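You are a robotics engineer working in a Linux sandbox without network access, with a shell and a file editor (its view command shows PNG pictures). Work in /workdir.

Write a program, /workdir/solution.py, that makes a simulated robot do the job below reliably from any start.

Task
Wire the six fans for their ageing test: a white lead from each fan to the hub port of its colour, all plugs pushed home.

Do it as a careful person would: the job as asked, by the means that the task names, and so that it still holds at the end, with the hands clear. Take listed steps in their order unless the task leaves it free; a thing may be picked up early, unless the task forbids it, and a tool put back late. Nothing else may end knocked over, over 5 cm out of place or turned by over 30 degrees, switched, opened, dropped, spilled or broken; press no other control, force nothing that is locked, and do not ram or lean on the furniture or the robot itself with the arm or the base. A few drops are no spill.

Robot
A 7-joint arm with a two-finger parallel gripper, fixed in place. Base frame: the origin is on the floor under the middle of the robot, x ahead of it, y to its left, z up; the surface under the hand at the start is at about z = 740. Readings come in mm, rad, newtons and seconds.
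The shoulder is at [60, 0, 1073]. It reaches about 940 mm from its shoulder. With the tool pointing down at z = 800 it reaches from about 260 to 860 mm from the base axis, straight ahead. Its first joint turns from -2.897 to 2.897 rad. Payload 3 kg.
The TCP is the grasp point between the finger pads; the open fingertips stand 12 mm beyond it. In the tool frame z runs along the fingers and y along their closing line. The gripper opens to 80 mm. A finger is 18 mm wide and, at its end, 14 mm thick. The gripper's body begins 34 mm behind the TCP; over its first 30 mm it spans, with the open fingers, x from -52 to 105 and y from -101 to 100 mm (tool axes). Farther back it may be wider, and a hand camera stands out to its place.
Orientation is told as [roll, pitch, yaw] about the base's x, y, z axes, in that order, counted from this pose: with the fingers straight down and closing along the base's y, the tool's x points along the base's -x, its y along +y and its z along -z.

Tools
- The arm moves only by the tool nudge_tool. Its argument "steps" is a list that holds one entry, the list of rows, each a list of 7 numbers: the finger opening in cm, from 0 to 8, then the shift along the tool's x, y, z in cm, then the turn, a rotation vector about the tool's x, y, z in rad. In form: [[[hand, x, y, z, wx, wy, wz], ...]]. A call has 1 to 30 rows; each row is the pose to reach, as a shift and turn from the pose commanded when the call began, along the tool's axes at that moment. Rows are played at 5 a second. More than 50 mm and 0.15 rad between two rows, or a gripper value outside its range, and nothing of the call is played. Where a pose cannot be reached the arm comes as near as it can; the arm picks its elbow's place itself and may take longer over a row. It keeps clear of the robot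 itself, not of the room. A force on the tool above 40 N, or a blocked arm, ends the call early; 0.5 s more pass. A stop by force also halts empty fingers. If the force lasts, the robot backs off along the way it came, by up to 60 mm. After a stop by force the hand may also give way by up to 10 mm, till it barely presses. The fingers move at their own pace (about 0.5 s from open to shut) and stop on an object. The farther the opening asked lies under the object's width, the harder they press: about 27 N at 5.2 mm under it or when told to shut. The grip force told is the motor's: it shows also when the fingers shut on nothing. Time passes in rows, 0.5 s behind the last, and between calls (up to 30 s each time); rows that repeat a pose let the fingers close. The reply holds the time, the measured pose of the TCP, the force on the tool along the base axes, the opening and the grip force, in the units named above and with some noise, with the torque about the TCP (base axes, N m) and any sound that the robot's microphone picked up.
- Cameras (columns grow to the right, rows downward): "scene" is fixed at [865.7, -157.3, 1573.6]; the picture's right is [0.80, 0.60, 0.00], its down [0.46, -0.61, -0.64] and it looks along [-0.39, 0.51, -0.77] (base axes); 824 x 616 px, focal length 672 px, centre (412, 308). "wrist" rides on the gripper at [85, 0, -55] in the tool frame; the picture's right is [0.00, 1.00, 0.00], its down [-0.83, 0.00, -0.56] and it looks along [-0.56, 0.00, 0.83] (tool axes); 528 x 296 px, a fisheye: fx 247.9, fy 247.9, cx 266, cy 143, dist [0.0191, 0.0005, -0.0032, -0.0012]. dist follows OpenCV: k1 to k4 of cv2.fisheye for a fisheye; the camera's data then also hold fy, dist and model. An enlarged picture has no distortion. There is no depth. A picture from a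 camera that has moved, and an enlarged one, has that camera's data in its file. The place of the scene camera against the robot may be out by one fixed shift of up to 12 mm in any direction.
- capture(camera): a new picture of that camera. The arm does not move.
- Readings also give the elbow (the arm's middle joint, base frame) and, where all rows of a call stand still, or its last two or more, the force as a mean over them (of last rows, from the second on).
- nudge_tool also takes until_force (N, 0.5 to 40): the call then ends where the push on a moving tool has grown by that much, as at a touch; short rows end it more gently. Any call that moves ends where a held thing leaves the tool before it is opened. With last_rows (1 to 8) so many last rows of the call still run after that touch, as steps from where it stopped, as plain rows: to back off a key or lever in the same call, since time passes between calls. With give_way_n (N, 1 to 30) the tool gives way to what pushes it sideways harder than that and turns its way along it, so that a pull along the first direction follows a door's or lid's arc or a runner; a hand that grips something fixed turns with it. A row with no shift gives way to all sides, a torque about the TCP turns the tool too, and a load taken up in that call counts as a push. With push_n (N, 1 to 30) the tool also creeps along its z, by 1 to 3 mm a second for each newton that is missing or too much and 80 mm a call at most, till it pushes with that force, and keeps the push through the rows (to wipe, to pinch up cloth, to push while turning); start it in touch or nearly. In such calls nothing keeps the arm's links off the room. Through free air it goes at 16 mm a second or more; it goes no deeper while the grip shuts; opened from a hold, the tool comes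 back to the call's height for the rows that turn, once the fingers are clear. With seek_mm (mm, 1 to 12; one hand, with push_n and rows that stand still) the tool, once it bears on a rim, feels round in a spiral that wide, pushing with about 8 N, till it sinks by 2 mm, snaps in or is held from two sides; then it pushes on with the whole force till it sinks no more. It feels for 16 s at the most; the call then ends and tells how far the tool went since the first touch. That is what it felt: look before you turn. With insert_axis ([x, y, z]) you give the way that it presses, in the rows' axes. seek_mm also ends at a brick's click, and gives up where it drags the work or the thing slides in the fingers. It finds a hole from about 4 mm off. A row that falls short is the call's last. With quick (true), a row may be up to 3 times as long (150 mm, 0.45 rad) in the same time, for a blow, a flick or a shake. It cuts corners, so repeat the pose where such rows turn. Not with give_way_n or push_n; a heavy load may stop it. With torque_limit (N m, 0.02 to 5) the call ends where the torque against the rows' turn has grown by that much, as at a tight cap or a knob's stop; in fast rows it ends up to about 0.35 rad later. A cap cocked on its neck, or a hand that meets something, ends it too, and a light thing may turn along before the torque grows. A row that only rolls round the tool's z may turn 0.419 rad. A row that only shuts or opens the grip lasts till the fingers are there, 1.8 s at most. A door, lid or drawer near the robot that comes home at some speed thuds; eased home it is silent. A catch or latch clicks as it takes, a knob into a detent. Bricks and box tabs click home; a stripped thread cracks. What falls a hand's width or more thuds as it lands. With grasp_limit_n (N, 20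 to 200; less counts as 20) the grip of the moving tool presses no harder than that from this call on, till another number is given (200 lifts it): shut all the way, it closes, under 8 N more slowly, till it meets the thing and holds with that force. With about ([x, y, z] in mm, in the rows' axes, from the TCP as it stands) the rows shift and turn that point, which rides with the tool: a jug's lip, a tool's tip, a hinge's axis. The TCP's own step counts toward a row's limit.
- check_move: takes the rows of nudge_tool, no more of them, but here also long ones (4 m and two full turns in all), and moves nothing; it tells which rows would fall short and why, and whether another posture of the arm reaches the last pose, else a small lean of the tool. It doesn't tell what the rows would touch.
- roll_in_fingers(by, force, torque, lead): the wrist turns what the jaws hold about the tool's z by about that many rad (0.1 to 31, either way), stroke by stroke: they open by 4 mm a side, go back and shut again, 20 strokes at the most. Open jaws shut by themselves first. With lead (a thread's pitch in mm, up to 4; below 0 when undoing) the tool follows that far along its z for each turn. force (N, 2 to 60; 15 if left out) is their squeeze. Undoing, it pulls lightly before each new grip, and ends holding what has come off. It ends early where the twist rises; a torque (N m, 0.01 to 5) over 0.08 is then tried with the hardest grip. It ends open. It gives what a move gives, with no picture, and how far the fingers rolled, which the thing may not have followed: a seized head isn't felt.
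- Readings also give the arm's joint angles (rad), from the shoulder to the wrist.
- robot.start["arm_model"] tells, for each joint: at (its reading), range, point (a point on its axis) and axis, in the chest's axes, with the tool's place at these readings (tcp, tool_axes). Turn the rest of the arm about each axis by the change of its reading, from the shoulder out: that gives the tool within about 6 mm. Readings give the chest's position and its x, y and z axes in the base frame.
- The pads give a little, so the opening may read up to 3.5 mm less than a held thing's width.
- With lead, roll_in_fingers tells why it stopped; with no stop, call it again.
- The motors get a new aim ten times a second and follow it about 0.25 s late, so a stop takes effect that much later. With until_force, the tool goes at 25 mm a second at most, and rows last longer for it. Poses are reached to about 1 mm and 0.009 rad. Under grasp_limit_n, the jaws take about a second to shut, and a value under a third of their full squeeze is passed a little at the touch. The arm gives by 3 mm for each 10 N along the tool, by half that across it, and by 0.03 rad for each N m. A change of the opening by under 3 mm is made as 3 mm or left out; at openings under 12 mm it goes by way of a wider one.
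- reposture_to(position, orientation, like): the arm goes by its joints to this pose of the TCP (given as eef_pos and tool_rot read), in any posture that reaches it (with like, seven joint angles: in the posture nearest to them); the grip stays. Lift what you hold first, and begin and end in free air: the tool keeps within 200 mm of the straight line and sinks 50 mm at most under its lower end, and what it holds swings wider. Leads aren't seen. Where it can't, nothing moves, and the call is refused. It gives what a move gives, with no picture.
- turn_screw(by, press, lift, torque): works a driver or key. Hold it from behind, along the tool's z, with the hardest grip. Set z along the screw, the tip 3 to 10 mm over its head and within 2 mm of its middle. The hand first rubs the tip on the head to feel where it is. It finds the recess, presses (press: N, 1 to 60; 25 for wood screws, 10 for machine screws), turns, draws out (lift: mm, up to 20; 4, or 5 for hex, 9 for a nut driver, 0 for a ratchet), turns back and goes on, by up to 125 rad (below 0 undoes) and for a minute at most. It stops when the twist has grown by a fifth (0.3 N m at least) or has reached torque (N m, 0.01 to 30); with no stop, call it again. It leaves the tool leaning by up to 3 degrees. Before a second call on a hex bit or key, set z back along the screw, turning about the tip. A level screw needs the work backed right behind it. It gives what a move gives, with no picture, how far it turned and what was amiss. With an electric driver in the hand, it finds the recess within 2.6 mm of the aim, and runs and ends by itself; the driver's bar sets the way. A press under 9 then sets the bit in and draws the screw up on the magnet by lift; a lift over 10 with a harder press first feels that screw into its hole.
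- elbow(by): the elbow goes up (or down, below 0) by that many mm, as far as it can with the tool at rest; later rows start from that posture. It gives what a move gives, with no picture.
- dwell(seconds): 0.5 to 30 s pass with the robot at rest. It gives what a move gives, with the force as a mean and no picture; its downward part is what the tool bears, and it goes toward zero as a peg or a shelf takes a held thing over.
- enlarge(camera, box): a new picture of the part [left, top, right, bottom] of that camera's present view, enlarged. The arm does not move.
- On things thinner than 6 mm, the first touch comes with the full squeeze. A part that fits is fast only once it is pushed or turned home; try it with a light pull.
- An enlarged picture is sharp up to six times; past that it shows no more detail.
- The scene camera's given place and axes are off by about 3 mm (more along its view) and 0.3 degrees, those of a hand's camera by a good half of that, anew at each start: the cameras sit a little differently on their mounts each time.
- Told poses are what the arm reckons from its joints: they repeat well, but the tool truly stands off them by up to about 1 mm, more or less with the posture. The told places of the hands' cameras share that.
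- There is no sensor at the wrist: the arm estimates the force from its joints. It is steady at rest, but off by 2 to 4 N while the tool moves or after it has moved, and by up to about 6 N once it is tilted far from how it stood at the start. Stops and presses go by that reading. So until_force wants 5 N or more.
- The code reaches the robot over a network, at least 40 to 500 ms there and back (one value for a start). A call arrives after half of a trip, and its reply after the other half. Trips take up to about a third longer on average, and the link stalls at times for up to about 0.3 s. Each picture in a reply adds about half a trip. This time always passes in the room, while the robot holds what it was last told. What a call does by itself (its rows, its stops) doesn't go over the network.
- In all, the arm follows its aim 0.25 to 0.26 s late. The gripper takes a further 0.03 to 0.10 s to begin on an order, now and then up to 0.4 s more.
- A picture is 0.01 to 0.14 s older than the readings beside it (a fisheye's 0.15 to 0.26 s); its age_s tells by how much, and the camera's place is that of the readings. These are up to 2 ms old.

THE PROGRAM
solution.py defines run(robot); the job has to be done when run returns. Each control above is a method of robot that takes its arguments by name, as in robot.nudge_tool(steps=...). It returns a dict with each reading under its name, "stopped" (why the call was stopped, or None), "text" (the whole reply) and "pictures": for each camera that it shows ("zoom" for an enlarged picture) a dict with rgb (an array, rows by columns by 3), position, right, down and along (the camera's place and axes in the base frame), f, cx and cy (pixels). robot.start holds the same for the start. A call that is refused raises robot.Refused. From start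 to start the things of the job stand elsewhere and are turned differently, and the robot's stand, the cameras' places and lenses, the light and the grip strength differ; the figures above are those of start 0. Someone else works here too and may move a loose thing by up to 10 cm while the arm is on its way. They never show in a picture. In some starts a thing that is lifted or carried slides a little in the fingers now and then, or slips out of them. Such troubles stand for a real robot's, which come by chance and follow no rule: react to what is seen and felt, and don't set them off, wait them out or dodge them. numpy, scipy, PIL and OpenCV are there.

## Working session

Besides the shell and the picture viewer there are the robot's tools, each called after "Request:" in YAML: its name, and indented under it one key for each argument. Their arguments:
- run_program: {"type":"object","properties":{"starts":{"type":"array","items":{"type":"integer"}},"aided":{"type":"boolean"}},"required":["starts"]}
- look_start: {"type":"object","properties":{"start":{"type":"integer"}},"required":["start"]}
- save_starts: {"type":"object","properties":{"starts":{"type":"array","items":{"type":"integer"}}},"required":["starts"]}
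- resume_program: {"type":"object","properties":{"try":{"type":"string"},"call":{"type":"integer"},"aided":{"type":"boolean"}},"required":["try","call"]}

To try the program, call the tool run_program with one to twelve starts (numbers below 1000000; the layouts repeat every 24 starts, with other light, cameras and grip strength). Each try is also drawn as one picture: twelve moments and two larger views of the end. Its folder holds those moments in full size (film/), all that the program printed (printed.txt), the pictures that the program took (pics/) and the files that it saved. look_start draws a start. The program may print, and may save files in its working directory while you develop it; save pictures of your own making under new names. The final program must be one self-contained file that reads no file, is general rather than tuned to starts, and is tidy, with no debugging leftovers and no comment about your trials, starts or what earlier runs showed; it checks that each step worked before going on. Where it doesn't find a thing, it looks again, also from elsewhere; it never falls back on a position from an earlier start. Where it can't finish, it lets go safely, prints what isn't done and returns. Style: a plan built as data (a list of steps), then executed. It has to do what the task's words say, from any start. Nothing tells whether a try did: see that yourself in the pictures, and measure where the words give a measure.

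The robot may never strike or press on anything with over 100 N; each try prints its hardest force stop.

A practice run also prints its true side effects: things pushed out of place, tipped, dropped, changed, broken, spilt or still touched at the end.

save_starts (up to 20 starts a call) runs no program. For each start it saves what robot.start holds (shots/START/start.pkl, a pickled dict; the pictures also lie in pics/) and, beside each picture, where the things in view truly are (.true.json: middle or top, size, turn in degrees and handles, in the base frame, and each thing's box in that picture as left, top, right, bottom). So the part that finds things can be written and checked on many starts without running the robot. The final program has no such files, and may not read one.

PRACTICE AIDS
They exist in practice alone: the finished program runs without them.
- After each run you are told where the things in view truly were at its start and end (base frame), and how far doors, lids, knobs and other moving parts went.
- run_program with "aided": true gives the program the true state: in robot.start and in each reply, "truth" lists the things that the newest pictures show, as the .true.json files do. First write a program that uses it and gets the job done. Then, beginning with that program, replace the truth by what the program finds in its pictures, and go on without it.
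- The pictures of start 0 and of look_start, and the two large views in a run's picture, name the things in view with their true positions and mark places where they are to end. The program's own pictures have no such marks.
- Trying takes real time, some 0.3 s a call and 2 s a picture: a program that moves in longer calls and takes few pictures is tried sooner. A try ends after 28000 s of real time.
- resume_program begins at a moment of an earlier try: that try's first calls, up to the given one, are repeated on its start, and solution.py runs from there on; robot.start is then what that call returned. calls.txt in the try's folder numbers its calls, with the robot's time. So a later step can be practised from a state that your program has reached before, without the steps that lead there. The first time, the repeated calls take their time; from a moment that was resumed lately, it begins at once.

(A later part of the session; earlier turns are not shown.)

View /workdir/tmp/a.png

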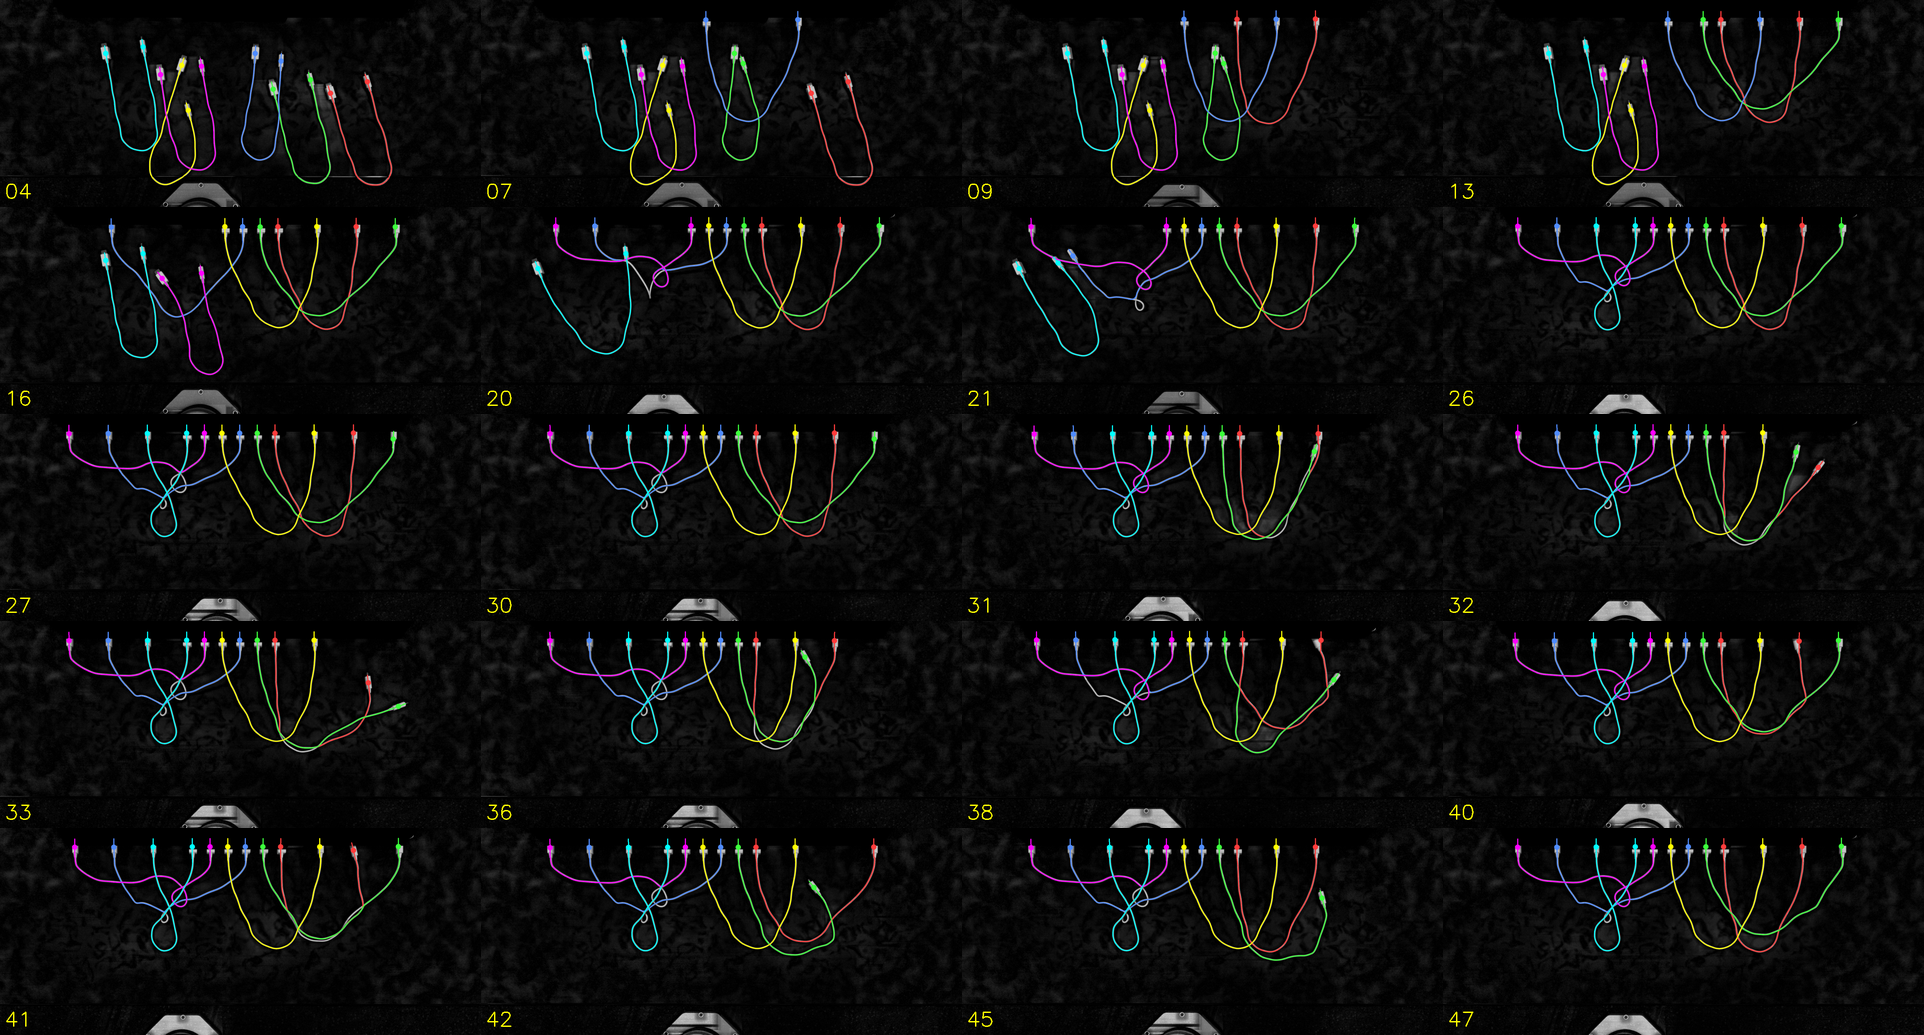

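```bash
cd /workdir && wc -l src/*.py && cat src/a_head.py src/b_arm.py
```

```text
  169 src/a_head.py
  127 src/b_arm.py
  129 src/c_rig.py
  185 src/d_plugs.py
   85 src/e_trace.py
  178 src/f_bench.py
  189 src/g_grip.py
  233 src/h_steps.py
  170 src/i_plan.py
  102 src/z_debug.py
 1567 total
"""Wire six fans to the hub ports of their colours.

Lengths are in mm. The rig's frame has its origin on the table under the middle of the hub's
front, x into the sockets, y along the row and z up. A plug's frame has its origin in the middle
of its white body and x toward its metal tip.
"""
import functools
import itertools
from collections import namedtuple

import cv2
import numpy as np
from scipy import ndimage
from scipy.optimize import linear_sum_assignment
from scipy.spatial.distance import cdist
from scipy.spatial.transform import Rotation

FLAT, ROUND = "flat", "round"
OTHER_END = {FLAT: ROUND, ROUND: FLAT}

# The parts.
LEADS = 6
HUB_HEIGHT, HUB_HALF_WIDTH, PORT_PITCH, SOCKET_HEIGHT = 70.0, 113.0, 36.0, 42.0
RIG_HALF_WIDTH, TABLE_DEPTH = 372.0, 340.0
BODY_HALF, TIP_LENGTH, BOOT_LENGTH = 13.0, 9.0, 10.0
PLUG_WIDTH = {FLAT: 16.0, ROUND: 11.0}
PLUG_HEIGHT = {FLAT: 9.0, ROUND: 11.0}
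CABLE_RADIUS, CABLE_LENGTH = 1.75, 454.0

# The robot.
NOMINAL_TABLE = 740.0
SHOULDER = np.array([60.0, 0.0, 1073.0])
WRIST_IN_TOOL = np.array([0.0, 0.0, -207.0])
WRIST_OFFSET, ARM_REACH = 88.0, 706.0
WRIST_MIDDLE, WRIST_RANGE = 0.785, 2.65
CAMERA_IN_TOOL, CAMERA_LEAN = np.array([85.0, 0.0, -55.0]), 0.598
FINGER_TIP, FINGER_HALF, FINGER_THICK = 12.0, 9.0, 14.5
LEAST_OPENING, PADS_GIVE = 13.0, 2.7
TOOL_DOWN = np.diag([-1.0, 1.0, -1.0])
UP = np.array([0.0, 0.0, 1.0])

# The work.
SURVEY_HALF_WIDTH, UNTRACED, SURE = 600.0, 60.0, 10.0
CARRY_HEIGHT, TRAVEL_HEIGHT, STAND_OFF = 62.0, 105.0, 12.0
STRIDE, MOST_PLANS = 4.0, 70


class Trouble(Exception):
    """A step did not have the result that it should have."""


# ---------------------------------------------------------------- geometry

def turn(yaw=0.0, pitch=0.0, roll=0.0):
    return Rotation.from_euler("xyz", [roll, pitch, yaw]).as_matrix()


def wrap(angle):
    return (angle + np.pi) % (2 * np.pi) - np.pi


def heading(angle):
    return np.stack([np.cos(angle), np.sin(angle)], -1)


def direction(vector):
    return np.arctan2(vector[1], vector[0])


def norm(vectors):
    return np.linalg.norm(vectors, axis=-1)


def lattice(*ticks):
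    return np.array(list(itertools.product(*ticks)), float)


class Pose:
    """A place p with the axes in the columns of R."""

    def __init__(self, p=(0, 0, 0), R=np.eye(3)):
        self.p, self.R = np.array(p, float), np.array(R, float)

    def __call__(self, points):
        return np.asarray(points, float) @ self.R.T + self.p

    def __matmul__(self, other):
        return Pose(self(other.p), self.R @ other.R)

    @property
    def inverse(self):
        return Pose(-self.p @ self.R, self.R.T)

    @property
    def yaw(self):
        return direction(self.R[:, 0])

    def shifted(self, shift):
        return Pose(self.p + shift, self.R)

    def nudged(self, twist):
        """Shifted along and turned about its own axes."""
        return self @ Pose(twist[:3], Rotation.from_rotvec(twist[3:]).as_matrix())


def stretch(tool):
    """How far the wrist is from the shoulder with the tool at this pose."""
    to_flange = tool(WRIST_IN_TOOL) - SHOULDER
    along = to_flange @ tool.R[:, 2]
    return np.hypot(along, np.sqrt(to_flange @ to_flange - along ** 2) - WRIST_OFFSET)


def bearing(point):
    return direction(point - SHOULDER)


def wrist_turn(tool):
    """How far the last joint is from the middle of its range with the tool at this pose."""
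    return wrap(tool.yaw + np.pi - bearing(tool.p) - WRIST_MIDDLE)


def within_reach(tool):
    return stretch(tool) < ARM_REACH and abs(wrist_turn(tool)) < WRIST_RANGE


def halfway(start, end):
    """The pose between two poses of the tool, on the way that keeps the last joint in its range."""
    swing = wrist_turn(end) - wrist_turn(start) + bearing(end.p) - bearing(start.p)
    rest = Rotation.from_matrix((turn(swing) @ start.R).T @ end.R).as_rotvec()
    return Pose((start.p + end.p) / 2, turn(swing / 2) @ start.R @ Rotation.from_rotvec(rest / 2).as_matrix())


def sample(image, xy):
    """The image's values at these [column, row] places, interpolated."""
    places = np.asarray(xy, np.float32).reshape(-1, 2)
    grid = np.resize(places, (len(places) // 64 + 1, 64, 2))
    values = cv2.remap(image, grid, None, cv2.INTER_LINEAR, borderMode=cv2.BORDER_REPLICATE)
    return values.ravel()[:len(places)].reshape(xy.shape[:-1])


class View:
    """A picture without distortion and the camera that took it."""

    def __init__(self, picture, offset=np.zeros(3)):
        self.rgb = np.ascontiguousarray(picture["rgb"])
        axes = np.column_stack([picture["right"], picture["down"], picture["along"]])
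        self.eye = Pose(picture["position"] + offset, axes)
        self.f, self.centre = picture["f"], np.array([picture["cx"], picture["cy"]])

    def project(self, points):
        local = self.eye.inverse(points)
        return local[..., :2] / local[..., 2:] * self.f + self.centre

    def flatten(self, plane, scale, size):
        """The picture laid on the plane's x (columns) and y (rows), and where it covers it."""
        lens = np.array([[self.f, 0, self.centre[0]], [0, self.f, self.centre[1]], [0, 0, 1]])
        local = self.eye.inverse @ plane
        warp = lens @ np.column_stack([local.R[:, :2] * scale, local.p])
        flags = cv2.INTER_LINEAR | cv2.WARP_INVERSE_MAP
        inner = np.pad(np.full(np.subtract(self.rgb.shape[:2], 4), 255, np.uint8), 2)
        depth = np.add.outer(warp[2, 1] * np.arange(size[1]), warp[2, 0] * np.arange(size[0]))
        covered = (cv2.warpPerspective(inner, warp, size, flags=flags) == 255) & (depth > -warp[2, 2])
        return cv2.warpPerspective(self.rgb, warp, size, flags=flags) * covered[..., None], covered

    def slide(self, point, plane_point, normal):
        """Where the line of sight through the point meets the plane."""
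        sight = point - self.eye.p
        return self.eye.p + sight * ((plane_point - self.eye.p) @ normal) / (sight @ normal)


# ---------------------------------------------------------------- the arm and its camera

class Arm:
    """Moves the tool between poses of the base frame and takes the wrist's pictures."""

    def __init__(self, robot):
        self.robot = robot
        self.lens = robot.start["pictures"]["wrist"]
        self.camera_error, self.table = np.zeros(3), NOMINAL_TABLE
        self.sounds = []
        self.opening = min(80.0, robot.start["gripper_width"])
        self.read(robot.start)
        self.aim, self.settled = self.pose, True

    def call(self, control, **arguments):
        try:
            return getattr(self.robot, control)(**arguments)
        except self.robot.Refused as refusal:
            raise Trouble(f"{control} was refused ({refusal})") from refusal

    def read(self, reply):
        self.reply = reply
        self.pose = Pose(reply["eef_pos"], turn(*reply["tool_rot"][::-1]) @ TOOL_DOWN)
        self.width = reply["gripper_width"]
        self.sounds += [line for line in reply["text"].splitlines() if line.startswith("heard")]

    def heard(self, sound):
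        """Whether this sound has been heard since it was last asked for."""
        before, self.sounds = self.sounds, [line.replace(sound, "") for line in self.sounds]
        return before != self.sounds

    def play(self, poses, **options):
        """One call with a row for each pose; tells whether it ran to its end."""
        rows = []
        for pose in poses:
            step = self.aim.inverse @ pose
            rows.append([float(value) for value in
                         (self.opening / 10, *step.p / 10, *Rotation.from_matrix(step.R).as_rotvec())])
        self.read(self.call("nudge_tool", steps=[rows], **options))
        self.settled = all(pose is self.aim for pose in poses) and not options
        miss = poses[-1].inverse @ self.pose
        if self.reply["stopped"] or "push_n" in options or norm(miss.p) > 10:
            self.aim = self.pose
        else:
            self.aim = poses[-1].nudged(0.15 * np.r_[miss.p, Rotation.from_matrix(miss.R).as_rotvec()])
        return not self.reply["stopped"]

    def move(self, *goals, speed=200.0, **options):
        """Go through the goals on straight lines; tells whether nothing stopped it."""
        poses, last = [], self.aim
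        for goal in goals:
            step = last.inverse @ goal
            twist = np.r_[step.p, Rotation.from_matrix(step.R).as_rotvec()]
            count = int(max(norm(twist[:3]) / (speed / 5), norm(twist[3:]) / 0.13) + 0.999)
            poses += [last.nudged(twist * (k + 1) / count) for k in range(count)]
            last = goal
        return all(self.play(poses[k:k + 30], **options) for k in range(0, len(poses), 30))

    def reach(self, *goals, **options):
        """As move, but the last goal has to be reached."""
        if not self.move(*goals, **options) or norm(self.pose.p - goals[-1].p) > 6:
            raise Trouble(f"the arm fell short of its goal ({self.reply['stopped']})")

    def travel(self, goal):
        """Go to the goal above everything on the table, turning the wrist the way it has room."""
        high = [pose.shifted(max(self.table + TRAVEL_HEIGHT - pose.p[2], 0) * UP) for pose in (self.aim, goal)]
        self.reach(high[0], halfway(*high), high[1], goal)

    def grip(self, opening):
        self.opening = opening
        self.play([self.aim] * 2)

    def look(self, points):
        """An enlarged wrist picture that just holds these points."""
        if not self.settled:
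            self.play([self.aim])
        lens = self.lens
        matrix = np.array([[lens["f"], 0, lens["cx"]], [0, lens["fy"], lens["cy"]], [0, 0, 1]])
        dist = np.array(lens["dist"], float)
        eye = self.pose @ Pose(CAMERA_IN_TOOL, turn(pitch=-CAMERA_LEAN) @ turn(np.pi / 2))
        local = eye.inverse(points)
        wanted = local[:, :2] / local[:, 2:]
        middle, half = (wanted.min(0) + wanted.max(0)) / 2, np.ptp(wanted, axis=0).max() / 2
        aim, reach = middle, 20.0
        for _ in range(8):
            pixel = cv2.fisheye.distortPoints(aim.reshape(1, 1, 2), matrix, dist)[0, 0]
            size = np.array(lens["rgb"].shape[1::-1])
            pixel = np.clip(pixel, 8, size - 8)
            corners = np.clip(pixel + lattice((-reach, reach), (-8, 8)), 0, size)
            shown = cv2.fisheye.undistortPoints(corners[None], matrix, dist)[0]
            aim = aim + 0.7 * (middle - (shown.min(0) + shown.max(0)) / 2)
            reach = max(8.0, reach * (2 * half / np.ptp(shown, axis=0).max()) ** 0.7)
        box = [int(round(value)) for value in (*corners[0], *corners[-1])]
        picture = self.call("enlarge", camera="wrist", box=box)["pictures"]["zoom"]
        return View(picture, self.pose.R @ self.camera_error)

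    def calibrate(self):
        """Find how the camera sits on its mount, from the seams between pads and fingers."""
        view = self.look(self.pose(lattice((-10, 10), (-56, 56), (-8, 14))))
        seam = self.width / 2 + 9.8
        points = np.vstack([lattice((8.8,), (-seam, seam), np.linspace(-4, 8, 10)),
                            lattice(np.linspace(-7, 7, 10), (0.7 - seam, seam - 0.7), (-6,))])
        outward = np.sign(points) * [0, 0.25, 0]
        light = np.sqrt(view.rgb.mean(2, dtype=np.float32))
        error = np.zeros(3)
        for step, blur in ((0.8, 2.0), (0.15, 0.8)):
            image = cv2.GaussianBlur(light, (0, 0), blur)
            errors = error + step * lattice(*[range(-8, 9)] * 3)
            white, black = (sample(image, view.project(self.pose(points + side - errors[:, None])))
                            for side in (outward, -outward))
            error = errors[(white - black).sum(1).argmax()]
        self.camera_error = self.camera_error + error


def camera_pose(place, yaw, lean):
    """The tool's pose that has the camera at this place, leaning that far from straight down.

    A place that is too far off is drawn in toward the robot.
    """
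    axes = turn(yaw, CAMERA_LEAN - lean) @ TOOL_DOWN
    tool = Pose(place - axes @ CAMERA_IN_TOOL, axes)
    while stretch(tool) > ARM_REACH - 10:
        inward = (SHOULDER - tool.p) * [1, 1, 0]
        tool = tool.shifted(5 * inward / norm(inward))
    return tool
```

```bash
cd /workdir && cat src/f_bench.py
```

```text
# ---------------------------------------------------------------- keeping track of the leads

ORDERS = np.array(list(itertools.permutations(range(LEADS))))


def totals(costs):
    """The summed cost of each way in ORDERS to pair the rows with the columns."""
    return costs[np.arange(LEADS), ORDERS].sum(1)


def ranks(orders):
    """Where these orders stand in ORDERS."""
    digits = LEADS ** np.arange(LEADS)[::-1]
    return np.searchsorted(ORDERS @ digits, orders @ digits)


class Lead:
    """Two plugs, the cable's course from each of them, and how sure it is that they belong together."""

    def __init__(self, top, plugs, courses, certainty):
        self.plugs, self.courses, self.certainty = plugs, {}, certainty
        self.loose = not any(plug.socket for plug in plugs.values())
        traced = np.array_equal(courses[FLAT], courses[ROUND][::-1])
        for kind, course in courses.items():
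            rise = np.interp(STRIDE * np.arange(len(course)), (0, 40, 150), (40, 34, 0))[:, None]
            rise = rise * bool(plugs[kind].socket) + rise[::-1] * bool(traced and plugs[OTHER_END[kind]].socket)
            self.courses[kind] = top.on_table(top.project(course), CABLE_RADIUS + rise)
        flat, round_ = (plugs[kind].pose(lattice(np.arange(17, -20, -STRIDE), (0,), (0,))) for kind in (FLAT, ROUND))
        rest = self.courses[ROUND][:0 if traced else None]
        self.path = np.vstack([flat, self.courses[FLAT], rest[::-1], round_[::-1]])

    def beyond(self, kind, length):
        """The lead's path from this far behind the tip of one plug on."""
        return self.path[::1 if kind == FLAT else -1][int(length / STRIDE):]


def displacement(plug, other):
    ends = [[TIP_END, 0, 0], [BOOT_END, 0, 0]]
    return norm(plug.pose(ends) - other.pose(ends)).mean()


class Bench:
    """Where the plugs are and which two belong to one lead, from all the looks so far."""

    def __init__(self, arm, rig):
        self.arm, self.rig = arm, rig
        self.plugs = {FLAT: [], ROUND: []}
        self.doubt = np.zeros(len(ORDERS))
        self.leads, self.home, self.top = [], set(), None
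        self.viewpoints = itertools.cycle([(-220, 0, 500), (-240, 70, 490), (-230, -70, 490)])

    @property
    def seated(self):
        return {plug.socket: plug for plugs in self.plugs.values() for plug in plugs if plug.socket}

    def replace(self, old, new):
        """Note the new state of a plug, which may have been hidden so far."""
        plugs = self.plugs[old.kind]
        index = next((index for index, plug in enumerate(plugs) if plug is old), len(plugs))
        plugs[index:index + 1] = [new]
        return new

    def loose_plugs(self, top):
        seated = [top.project(plug.pose([-5, 0, 0])) for plug in self.seated.values()]

        def on_open_table(place):
            x, y, _ = self.rig.pose.inverse(place)
            return (x > -TABLE_DEPTH and abs(y) < SURVEY_HALF_WIDTH - 40
                    and all(norm(top.project(place) - pixel) * top.scale > 15 for pixel in seated))

        return find_plugs(top, on_open_table)

    def survey(self):
        """Look over the whole table, find the plugs and follow their cables."""
        rig = self.rig.pose
        self.arm.travel(camera_pose(rig(next(self.viewpoints)), rig.yaw, 0.3))
        views = [self.arm.look(rig(lattice((x - 120, x + 120), (y - 150, y + 150), (0,))))
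                 for x in (-310, -75) for y in (-435, -145, 145, 435)]
        self.top = TopView(views, rig, (-440, -SURVEY_HALF_WIDTH), (90, SURVEY_HALF_WIDTH), 0.5)
        seen = list(self.seated.values()) + self.loose_plugs(self.top)
        plugs = {kind: [plug for plug in seen if plug.kind == kind][:LEADS] for kind in (FLAT, ROUND)}
        costs, paths = np.full((LEADS, LEADS), UNTRACED), {}
        for row, plug in enumerate(plugs[FLAT]):
            for column, (cost, path) in follow_cable(self.top, plug, plugs[ROUND]).items():
                if column is not None and cost < UNTRACED:
                    costs[row, column], paths[row, column] = cost, path
        self.plugs, self.doubt = plugs, totals(costs) + self.earlier_doubt(plugs)
        self.leads = list(self.paired(paths))

    def earlier_doubt(self, plugs):
        """What spoke against each pairing of these plugs before, given that plugs seldom move far."""
        identities = []
        for kind in (FLAT, ROUND):
            costs = np.full((LEADS, LEADS), 45.0)
            costs[len(plugs[kind]):, len(self.plugs[kind]):] = 0
            for (row, plug), (column, old) in itertools.product(enumerate(plugs[kind]), enumerate(self.plugs[kind])):
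                costs[row, column] = 15 * np.log1p(displacement(plug, old) / 2) + 500 * (plug.socket is not old.socket)
            total = totals(costs)
            identities.append([(total[index], ORDERS[index]) for index in np.argsort(total)[:16]])
        doubt = np.min([flat_cost + round_cost + self.doubt[ranks(rounds[ORDERS][:, np.argsort(flats)])]
                        for (flat_cost, flats), (round_cost, rounds) in itertools.product(*identities)], 0)
        return np.minimum(doubt - doubt.min(), 15 * SURE)

    def paired(self, paths):
        """The leads; a plug that is hidden is put where its cable is last seen."""
        for pair in enumerate(ORDERS[self.doubt.argmin()]):
            plugs = {kind: self.plugs[kind][index] for kind, index in zip((FLAT, ROUND), pair)
                     if index < len(self.plugs[kind])}
            if pair in paths:
                courses = {FLAT: paths[pair], ROUND: paths[pair][::-1]}
            else:
                courses = {kind: follow_cable(self.top, plug, [])[None][1] for kind, plug in plugs.items()}
            if len(plugs) == 1:
                (kind, path), = courses.items()
                if len(path) > 20:
                    end = Pose(path[-1], turn(direction(path[-1] - path[-4]))) @ Pose([-BOOT_END, 0, 0])
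                    plugs[OTHER_END[kind]], courses[OTHER_END[kind]] = Plug(OTHER_END[kind], end, 0.0), path[::-1]
            if len(plugs) == 2:
                otherwise = self.doubt[ORDERS[:, pair[0]] != pair[1]]
                yield Lead(self.top, plugs, courses, otherwise.min() - self.doubt.min())

    def strands(self, lead, kind, length):
        """The paths of all leads, but for this much of one lead's end."""
        return [other.beyond(kind, length * (other is lead)) for other in self.leads]

    def check_seat(self, socket):
        """See whether the socket's plug is straight and as deep in as it was pushed, only stuck in, or gone."""
        plug, seat = self.seated[socket], socket.pose @ Pose([-BODY_HALF, 0, 0])
        self.arm.travel(camera_pose(socket.pose([-85, 0, 125]), seat.yaw, CAMERA_LEAN))
        view = self.arm.look(seat(lattice((-32, 18), (-20, 20), (-6, 6))))
        seen = refind_plug(view, socket.kind, seat, lattice(range(-9, 4), range(-2, 3), *[(0,)] * 4),
                           (3, 1, 0.3, 0.02, 0.03, 0.1))
        least = seat.inverse(plug.pose.p)[0] - 0.7 if socket in self.home else -2.5
        if seen.match > 0.6 and seat.inverse(seen.pose.p)[0] > least and abs((seat.inverse @ seen.pose).yaw) < 0.07:
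            if socket not in self.home:
                self.replace(plug, seen._replace(socket=socket))
            self.home.add(socket)
        else:
            self.home.discard(socket)
            self.replace(plug, seen._replace(socket=socket if seen.match > 0.6 else None))
        return socket in self.home

    def inspect(self):
        """Look at every plug that has been put in; tells whether all are still home."""
        sockets = sorted(self.seated, key=lambda socket: self.rig.pose.inverse(socket.pose.p)[1])
        return all([self.check_seat(socket) for socket in sockets])

    def recognise(self, top, plug):
        """The plug as this top view shows it, or None."""
        others = [other for other in self.plugs[plug.kind] if other is not plug]
        for seen in self.loose_plugs(top):
            nearest = min([30.0] + [displacement(seen, other) for other in others])
            if seen.kind == plug.kind and displacement(seen, plug) < nearest:
                return seen
        return None

    def look_down_on(self, place):
        rig = self.rig.pose
        self.arm.travel(camera_pose(place + rig.R @ [-15, 0, 180], rig.yaw, CAMERA_LEAN - 0.05))
        view = self.arm.look(place + lattice((-55, 55), (-55, 55), (0,)) @ rig.R.T)
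        middle = rig.inverse(place)[:2]
        return TopView([view], rig, middle - 55, middle + 55, 0.25)

    def obstacles(self):
        """Blocks that stand for the rig and the plugs in it: low and high corners in the rig's frame."""
        blocks = [(0, 90, 0, HUB_HALF_WIDTH, HUB_HEIGHT), (14, 200, 0, RIG_HALF_WIDTH, 5),
                  (60, 200, 0, RIG_HALF_WIDTH, 75)]
        for circuit in self.rig.circuits:
            y = self.rig.pose.inverse(circuit[ROUND].pose.p)[1]
            blocks += [(0, 100, y, 20, 56), (20, 100, y, 32, 66)]
        for socket in self.seated:
            y = self.rig.pose.inverse(socket.pose.p)[1]
            blocks += [(-2 * BODY_HALF, 0, y, 8, SOCKET_HEIGHT + 5),
                       (BOOT_END - BODY_HALF, 0, y, 4, SOCKET_HEIGHT + 2)]
        return (np.array([(front, y - half, 0) for front, _, y, half, _ in blocks]),
                np.array([(back, y + half, height) for _, back, y, half, height in blocks]))
```

```bash
cd /workdir && cat src/h_steps.py
```

```text
# ---------------------------------------------------------------- the steps

class Worker:
    """Does the single steps; each raises Trouble unless it has worked."""

    def __init__(self, arm, bench):
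        self.arm, self.bench, self.rig = arm, bench, bench.rig.pose
        self.lead = self.plug = self.held = None
        self.tried = []

    def tries_at(self, place):
        """How often something has been tried at this place."""
        return sum(norm(place - earlier) < 14 for earlier in self.tried)

    def survey(self):
        """Look over the table, but first at the sockets if a plug was heard to come out."""
        if self.arm.heard("pop"):
            self.inspect()
        self.bench.survey()

    def review(self, plugs):
        """Make sure that these plugs, which are still to do, lie as they did."""
        self.survey()
        if any(all(displacement(plug, now) > 15 for now in self.bench.plugs[plug.kind]) for plug in plugs):
            raise Trouble("other leads lie differently now")

    def inspect(self):
        if not self.bench.inspect():
            raise Trouble("a plug is not home")

    def feel_table(self):
        """Touch a free spot of the table to learn its height more exactly."""
        arm, places = self.arm, lattice(range(-260, -80, 20), range(-300, 301, 20), (0,))
        room = cdist(self.rig(places), clutter_round(self.bench.top, [])).min(1, initial=45)
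        spot = self.rig @ Pose(places[(room - norm(places) / 40).argmax()])
        arm.opening = LEAST_OPENING
        arm.travel(tool_over(spot, 0.1, spot.p[2] + 7))
        if arm.move(tool_over(spot, 0.1, spot.p[2] - 8), speed=4, until_force=7):
            raise Trouble("the table was not felt")
        error = np.clip(arm.pose.p[2] - tool_over(spot, 0.1, spot.p[2]).p[2], -3, 1.5)
        for pose in [self.rig] + [socket.pose for circuit in self.bench.rig.circuits for socket in circuit.values()]:
            pose.p[2] += error

    def lead_of(self, plug):
        for lead in self.bench.leads:
            if displacement(lead.plugs[plug.kind], plug) < 10:
                return lead
        raise Trouble("the lead is not where it was")

    def lead_in(self, socket):
        """The lead that has a plug in this socket, after further looks if its other end is in doubt."""
        for look in range(4):
            if look:
                self.survey()
            lead = self.lead_of(self.bench.seated[socket])
            if lead.certainty > SURE:
                break
        return lead

    def look_at(self, lead, kind):
        """A top view that shows this plug, or None."""
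        plug = lead.plugs[kind]
        top = self.bench.look_down_on(plug.pose.p)
        seen = self.bench.recognise(top, plug)
        if seen:
            lead.plugs[kind] = self.bench.replace(plug, seen)
        elif plug.match and not self.tries_at(plug.pose.p):
            self.tried.append(plug.pose.p)
            raise Trouble("the plug is not seen where it was")
        return top if seen else None

    def take(self, circuit, plug):
        """Grip the plug for one of the circuit's sockets; if the fingers have no room there, make room instead."""
        bench, kind, other_socket = self.bench, plug.kind, circuit[OTHER_END[plug.kind]]
        self.lead = lead = self.lead_in(other_socket) if other_socket in bench.seated else self.lead_of(plug)
        if lead.plugs[kind].socket:
            return self.draw_out(lead.plugs[kind])
        top = self.look_at(lead, kind)
        plug = lead.plugs[kind]
        tries = self.tries_at(plug.pose.p)
        for grip in plug_grips(bench, top, lead, kind) if top and tries % 3 < 2 else ():
            if seat_for(circuit[kind], grip.held):
                self.shut_on(grip, PLUG_WIDTH[kind])
                self.plug = plug
                return
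        overhead = [other for other in bench.seated.values() if norm(other.pose([-40, 0, 0]) - plug.pose.p) < 110]
        if self.draw_clear(top, lead, kind, [], 36 - 5 * tries if overhead else np.inf):
            raise Trouble("the plug first had to be drawn clear")
        self.tried.append(plug.pose.p)
        if overhead:
            self.draw_out(min(overhead, key=lambda other: norm(other.pose.p - plug.pose.p) + 30 * self.tries_at(other.pose.p)))
        raise Trouble("the fingers have no room at the plug or along its cable")

    def make_way(self, plug, coming):
        """Draw a plug out of the way of the cables that are coming, if that is easily done."""
        lead = self.lead_of(plug)
        self.draw_clear(self.look_at(lead, plug.kind), lead, plug.kind, coming, 22)

    def shut_on(self, grip, width, snug=True):
        arm = self.arm
        self.tried.append(grip.tool(grip.held.p))
        arm.opening = grip.opening
        arm.travel(grip.tool.shifted(22 * UP))
        if not (arm.move(grip.tool.shifted(3 * UP), speed=20, until_force=8)
                and arm.move(grip.tool, speed=4, until_force=8)):
            if arm.pose.p[2] > grip.tool.p[2] + 3:
                raise Trouble("the fingers came down on something")
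            arm.move(arm.pose.shifted(0.4 * UP))
        arm.grip(0.0)
        if not width - PADS_GIVE < arm.width < (width + 1.2 if snug else grip.opening - 2):
            raise Trouble(f"the fingers shut to {arm.width:.1f} mm on what should be {width} mm wide")
        self.held = grip.held

    def draw_out(self, plug):
        """Take a plug out of the socket that it sticks in."""
        self.lead, spot = self.lead_of(plug), Pose(plug.pose([-3, 0, 0]), self.rig.R)
        held = tool_over(spot, 0.3, spot.p[2] - 6).inverse @ spot @ Pose([3, 0, 0])
        stuck = Pose(plug.pose.p, (seat_for(plug.socket, held) or spot).R)
        self.shut_on(Grip(stuck @ held.inverse, PLUG_WIDTH[plug.kind] + 7, held), PLUG_WIDTH[plug.kind])
        self.bring(stuck @ Pose([-TIP_LENGTH - STAND_OFF, 0, 0]), speed=15)
        self.arm.heard("pop")
        self.bench.home.discard(plug.socket)
        self.plug = self.bench.replace(plug, plug._replace(socket=None))

    def draw_clear(self, top, lead, kind, coming, most):
        """Draw a plug to where the fingers have room for it, unless that costs more than most; tells whether it did."""
        plug = lead.plugs[kind]
        options = [shift._replace(cost=shift.cost + 6 * self.tries_at(shift.grip.tool(shift.grip.held.p)))
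                   for shift in shifts(self.bench, top, lead, kind, coming)]
        for cost, behind, grip, end, result in sorted(options, key=lambda shift: shift.cost)[:4]:
            if cost > most:
                break
            spot = grip.tool @ grip.held
            if behind:
                grip = centred_on_cable(self.bench.look_down_on(spot.p), grip)
                self.tried.append(plug.pose.p if grip else spot.p)
            if grip:
                self.shut_on(grip, 2 * CABLE_RADIUS if behind else PLUG_HEIGHT[kind], snug=False)
                self.bring(spot.shifted(7 * UP), end.shifted(7 * UP), end.shifted(2 * UP), speed=50)
                self.bench.replace(plug, plug._replace(pose=result))
                return True
        return False

    def bring(self, *poses, **options):
        """Move what is held through these poses."""
        self.arm.reach(*(pose @ self.held.inverse for pose in poses), **options)

    def at_height(self, pose, height):
        return pose.shifted((self.rig.p[2] + height - pose.p[2]) * UP)

    def carry(self, socket):
        """Bring the plug, over those that are in already, to a little before and above its socket."""
        now = self.arm.aim @ self.held
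        drawn_back = now.shifted(-max(self.rig.inverse(now.p)[0] + 65, 0) * self.rig.R[:, 0])
        start, end = self.at_height(drawn_back, CARRY_HEIGHT), self.before(socket)
        middle = halfway(start @ self.held.inverse, end @ self.held.inverse) @ self.held
        self.bring(now.shifted(12 * UP), drawn_back.shifted(18 * UP), start, middle, end, speed=120)

    def seat(self, socket):
        seat = seat_for(socket, self.held)
        if not seat:
            raise Trouble("the socket is out of reach with the plug held like this")
        return seat

    def before(self, socket):
        """Where a plug waits for its socket, with only the table behind it in the wrist's picture."""
        return self.at_height(self.seat(socket) @ Pose([-60, 0, 0]), CARRY_HEIGHT)

    def check_hold(self):
        """See how the plug sits between the pads, in case it has slid or tipped."""
        arm, kind = self.arm, self.plug.kind
        if arm.width < PLUG_WIDTH[kind] - PADS_GIVE:
            raise Trouble("the plug has slipped in the fingers")
        view = arm.look((arm.aim @ self.held)(lattice((-30, 40), (-18, 18), (-9, 9))))
        guess = self.plug._replace(pose=arm.pose @ self.held)
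        near, far = (refind_plug(view, kind, guess.pose, lattice((0,), (0,), rises, (0,), pitches, (0,)),
                                 (0.1, 0.5, 3, 0.01, 0.2, 0.02), end_outline)
                     for rises, pitches in (((0,), (0,)), (range(-8, 9), np.arange(-5, 6) * 0.08)))
        seen = far if far.match > near.match + 0.1 else near
        if seen.match > 0.9 and displacement(seen, guess) > 1.3:
            slide = guess.pose.inverse @ seen.pose
            self.held = self.held @ Pose([0, 0, slide.p[2]], turn(pitch=-np.arcsin(slide.R[2, 0])))

    def push_home(self, socket):
        """Push the plug into its socket till it snaps in; if it balks, try a little higher and lower."""
        arm = self.arm
        arm.heard("snap")
        for higher in (0, 2, -2):
            self.check_hold()
            seat = self.seat(socket)
            aim = seat.shifted(higher * UP)
            self.bring(aim @ Pose([-TIP_LENGTH - STAND_OFF, 0, 0]), speed=80)
            if arm.move(aim @ Pose([-TIP_LENGTH - 1, 0, 0]) @ self.held.inverse, speed=20, until_force=8):
                arm.move(aim @ Pose([7, 0, 0]) @ self.held.inverse, speed=6, until_force=25)
            if arm.heard("snap"):
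                arm.play([arm.pose])
                self.bench.replace(self.plug, Plug(socket.kind, seat, 1.0, socket))
                self.plug = None
                return
            self.bring(aim @ Pose([-TIP_LENGTH - STAND_OFF, 0, 0]), self.before(socket), speed=40)
        raise Trouble("the plug did not snap in")

    def lay_down(self):
        """Put the held plug on a free part of the table."""
        now = self.arm.aim @ self.held
        strands = np.vstack(self.bench.strands(self.lead, self.plug.kind, 300))
        other_end = self.lead.plugs[OTHER_END[self.plug.kind]].pose.p
        places = lattice(range(-240, -80, 20), self.rig.inverse(now.p)[1] + np.arange(-160, 161, 20), (8,))
        spot = min((self.rig @ Pose(place) for place in places), key=lambda pose: awkwardness(self.rig, strands, pose)
                   + norm(pose.p - now.p) / 60 + max(norm(pose.p - other_end) - 300, 0) / 5)
        poses = self.at_height(now @ Pose([-20, 0, 0]), CARRY_HEIGHT), self.at_height(spot, CARRY_HEIGHT)
        if self.arm.move(*(pose @ self.held.inverse for pose in poses), speed=80):
            self.arm.move(spot @ self.held.inverse, speed=20, until_force=8)

    def let_go(self):
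        """Lay down a plug that is still held, open the fingers and lift them off."""
        arm = self.arm
        if self.plug:
            if arm.width > 1:
                self.lay_down()
            self.bench.replace(self.plug, self.plug._replace(pose=arm.pose @ self.held))
        self.plug = self.held = None
        if arm.opening == 0:
            arm.grip(max(arm.width + 8, LEAST_OPENING))
            arm.move(arm.aim.shifted(45 * UP), speed=100)

    def check_seat(self, socket):
        if not self.bench.check_seat(socket):
            raise Trouble("the plug is not home")

    def stand_back(self):
        self.arm.travel(camera_pose(self.rig([-250, 0, 400]), self.rig.yaw, CAMERA_LEAN))
```

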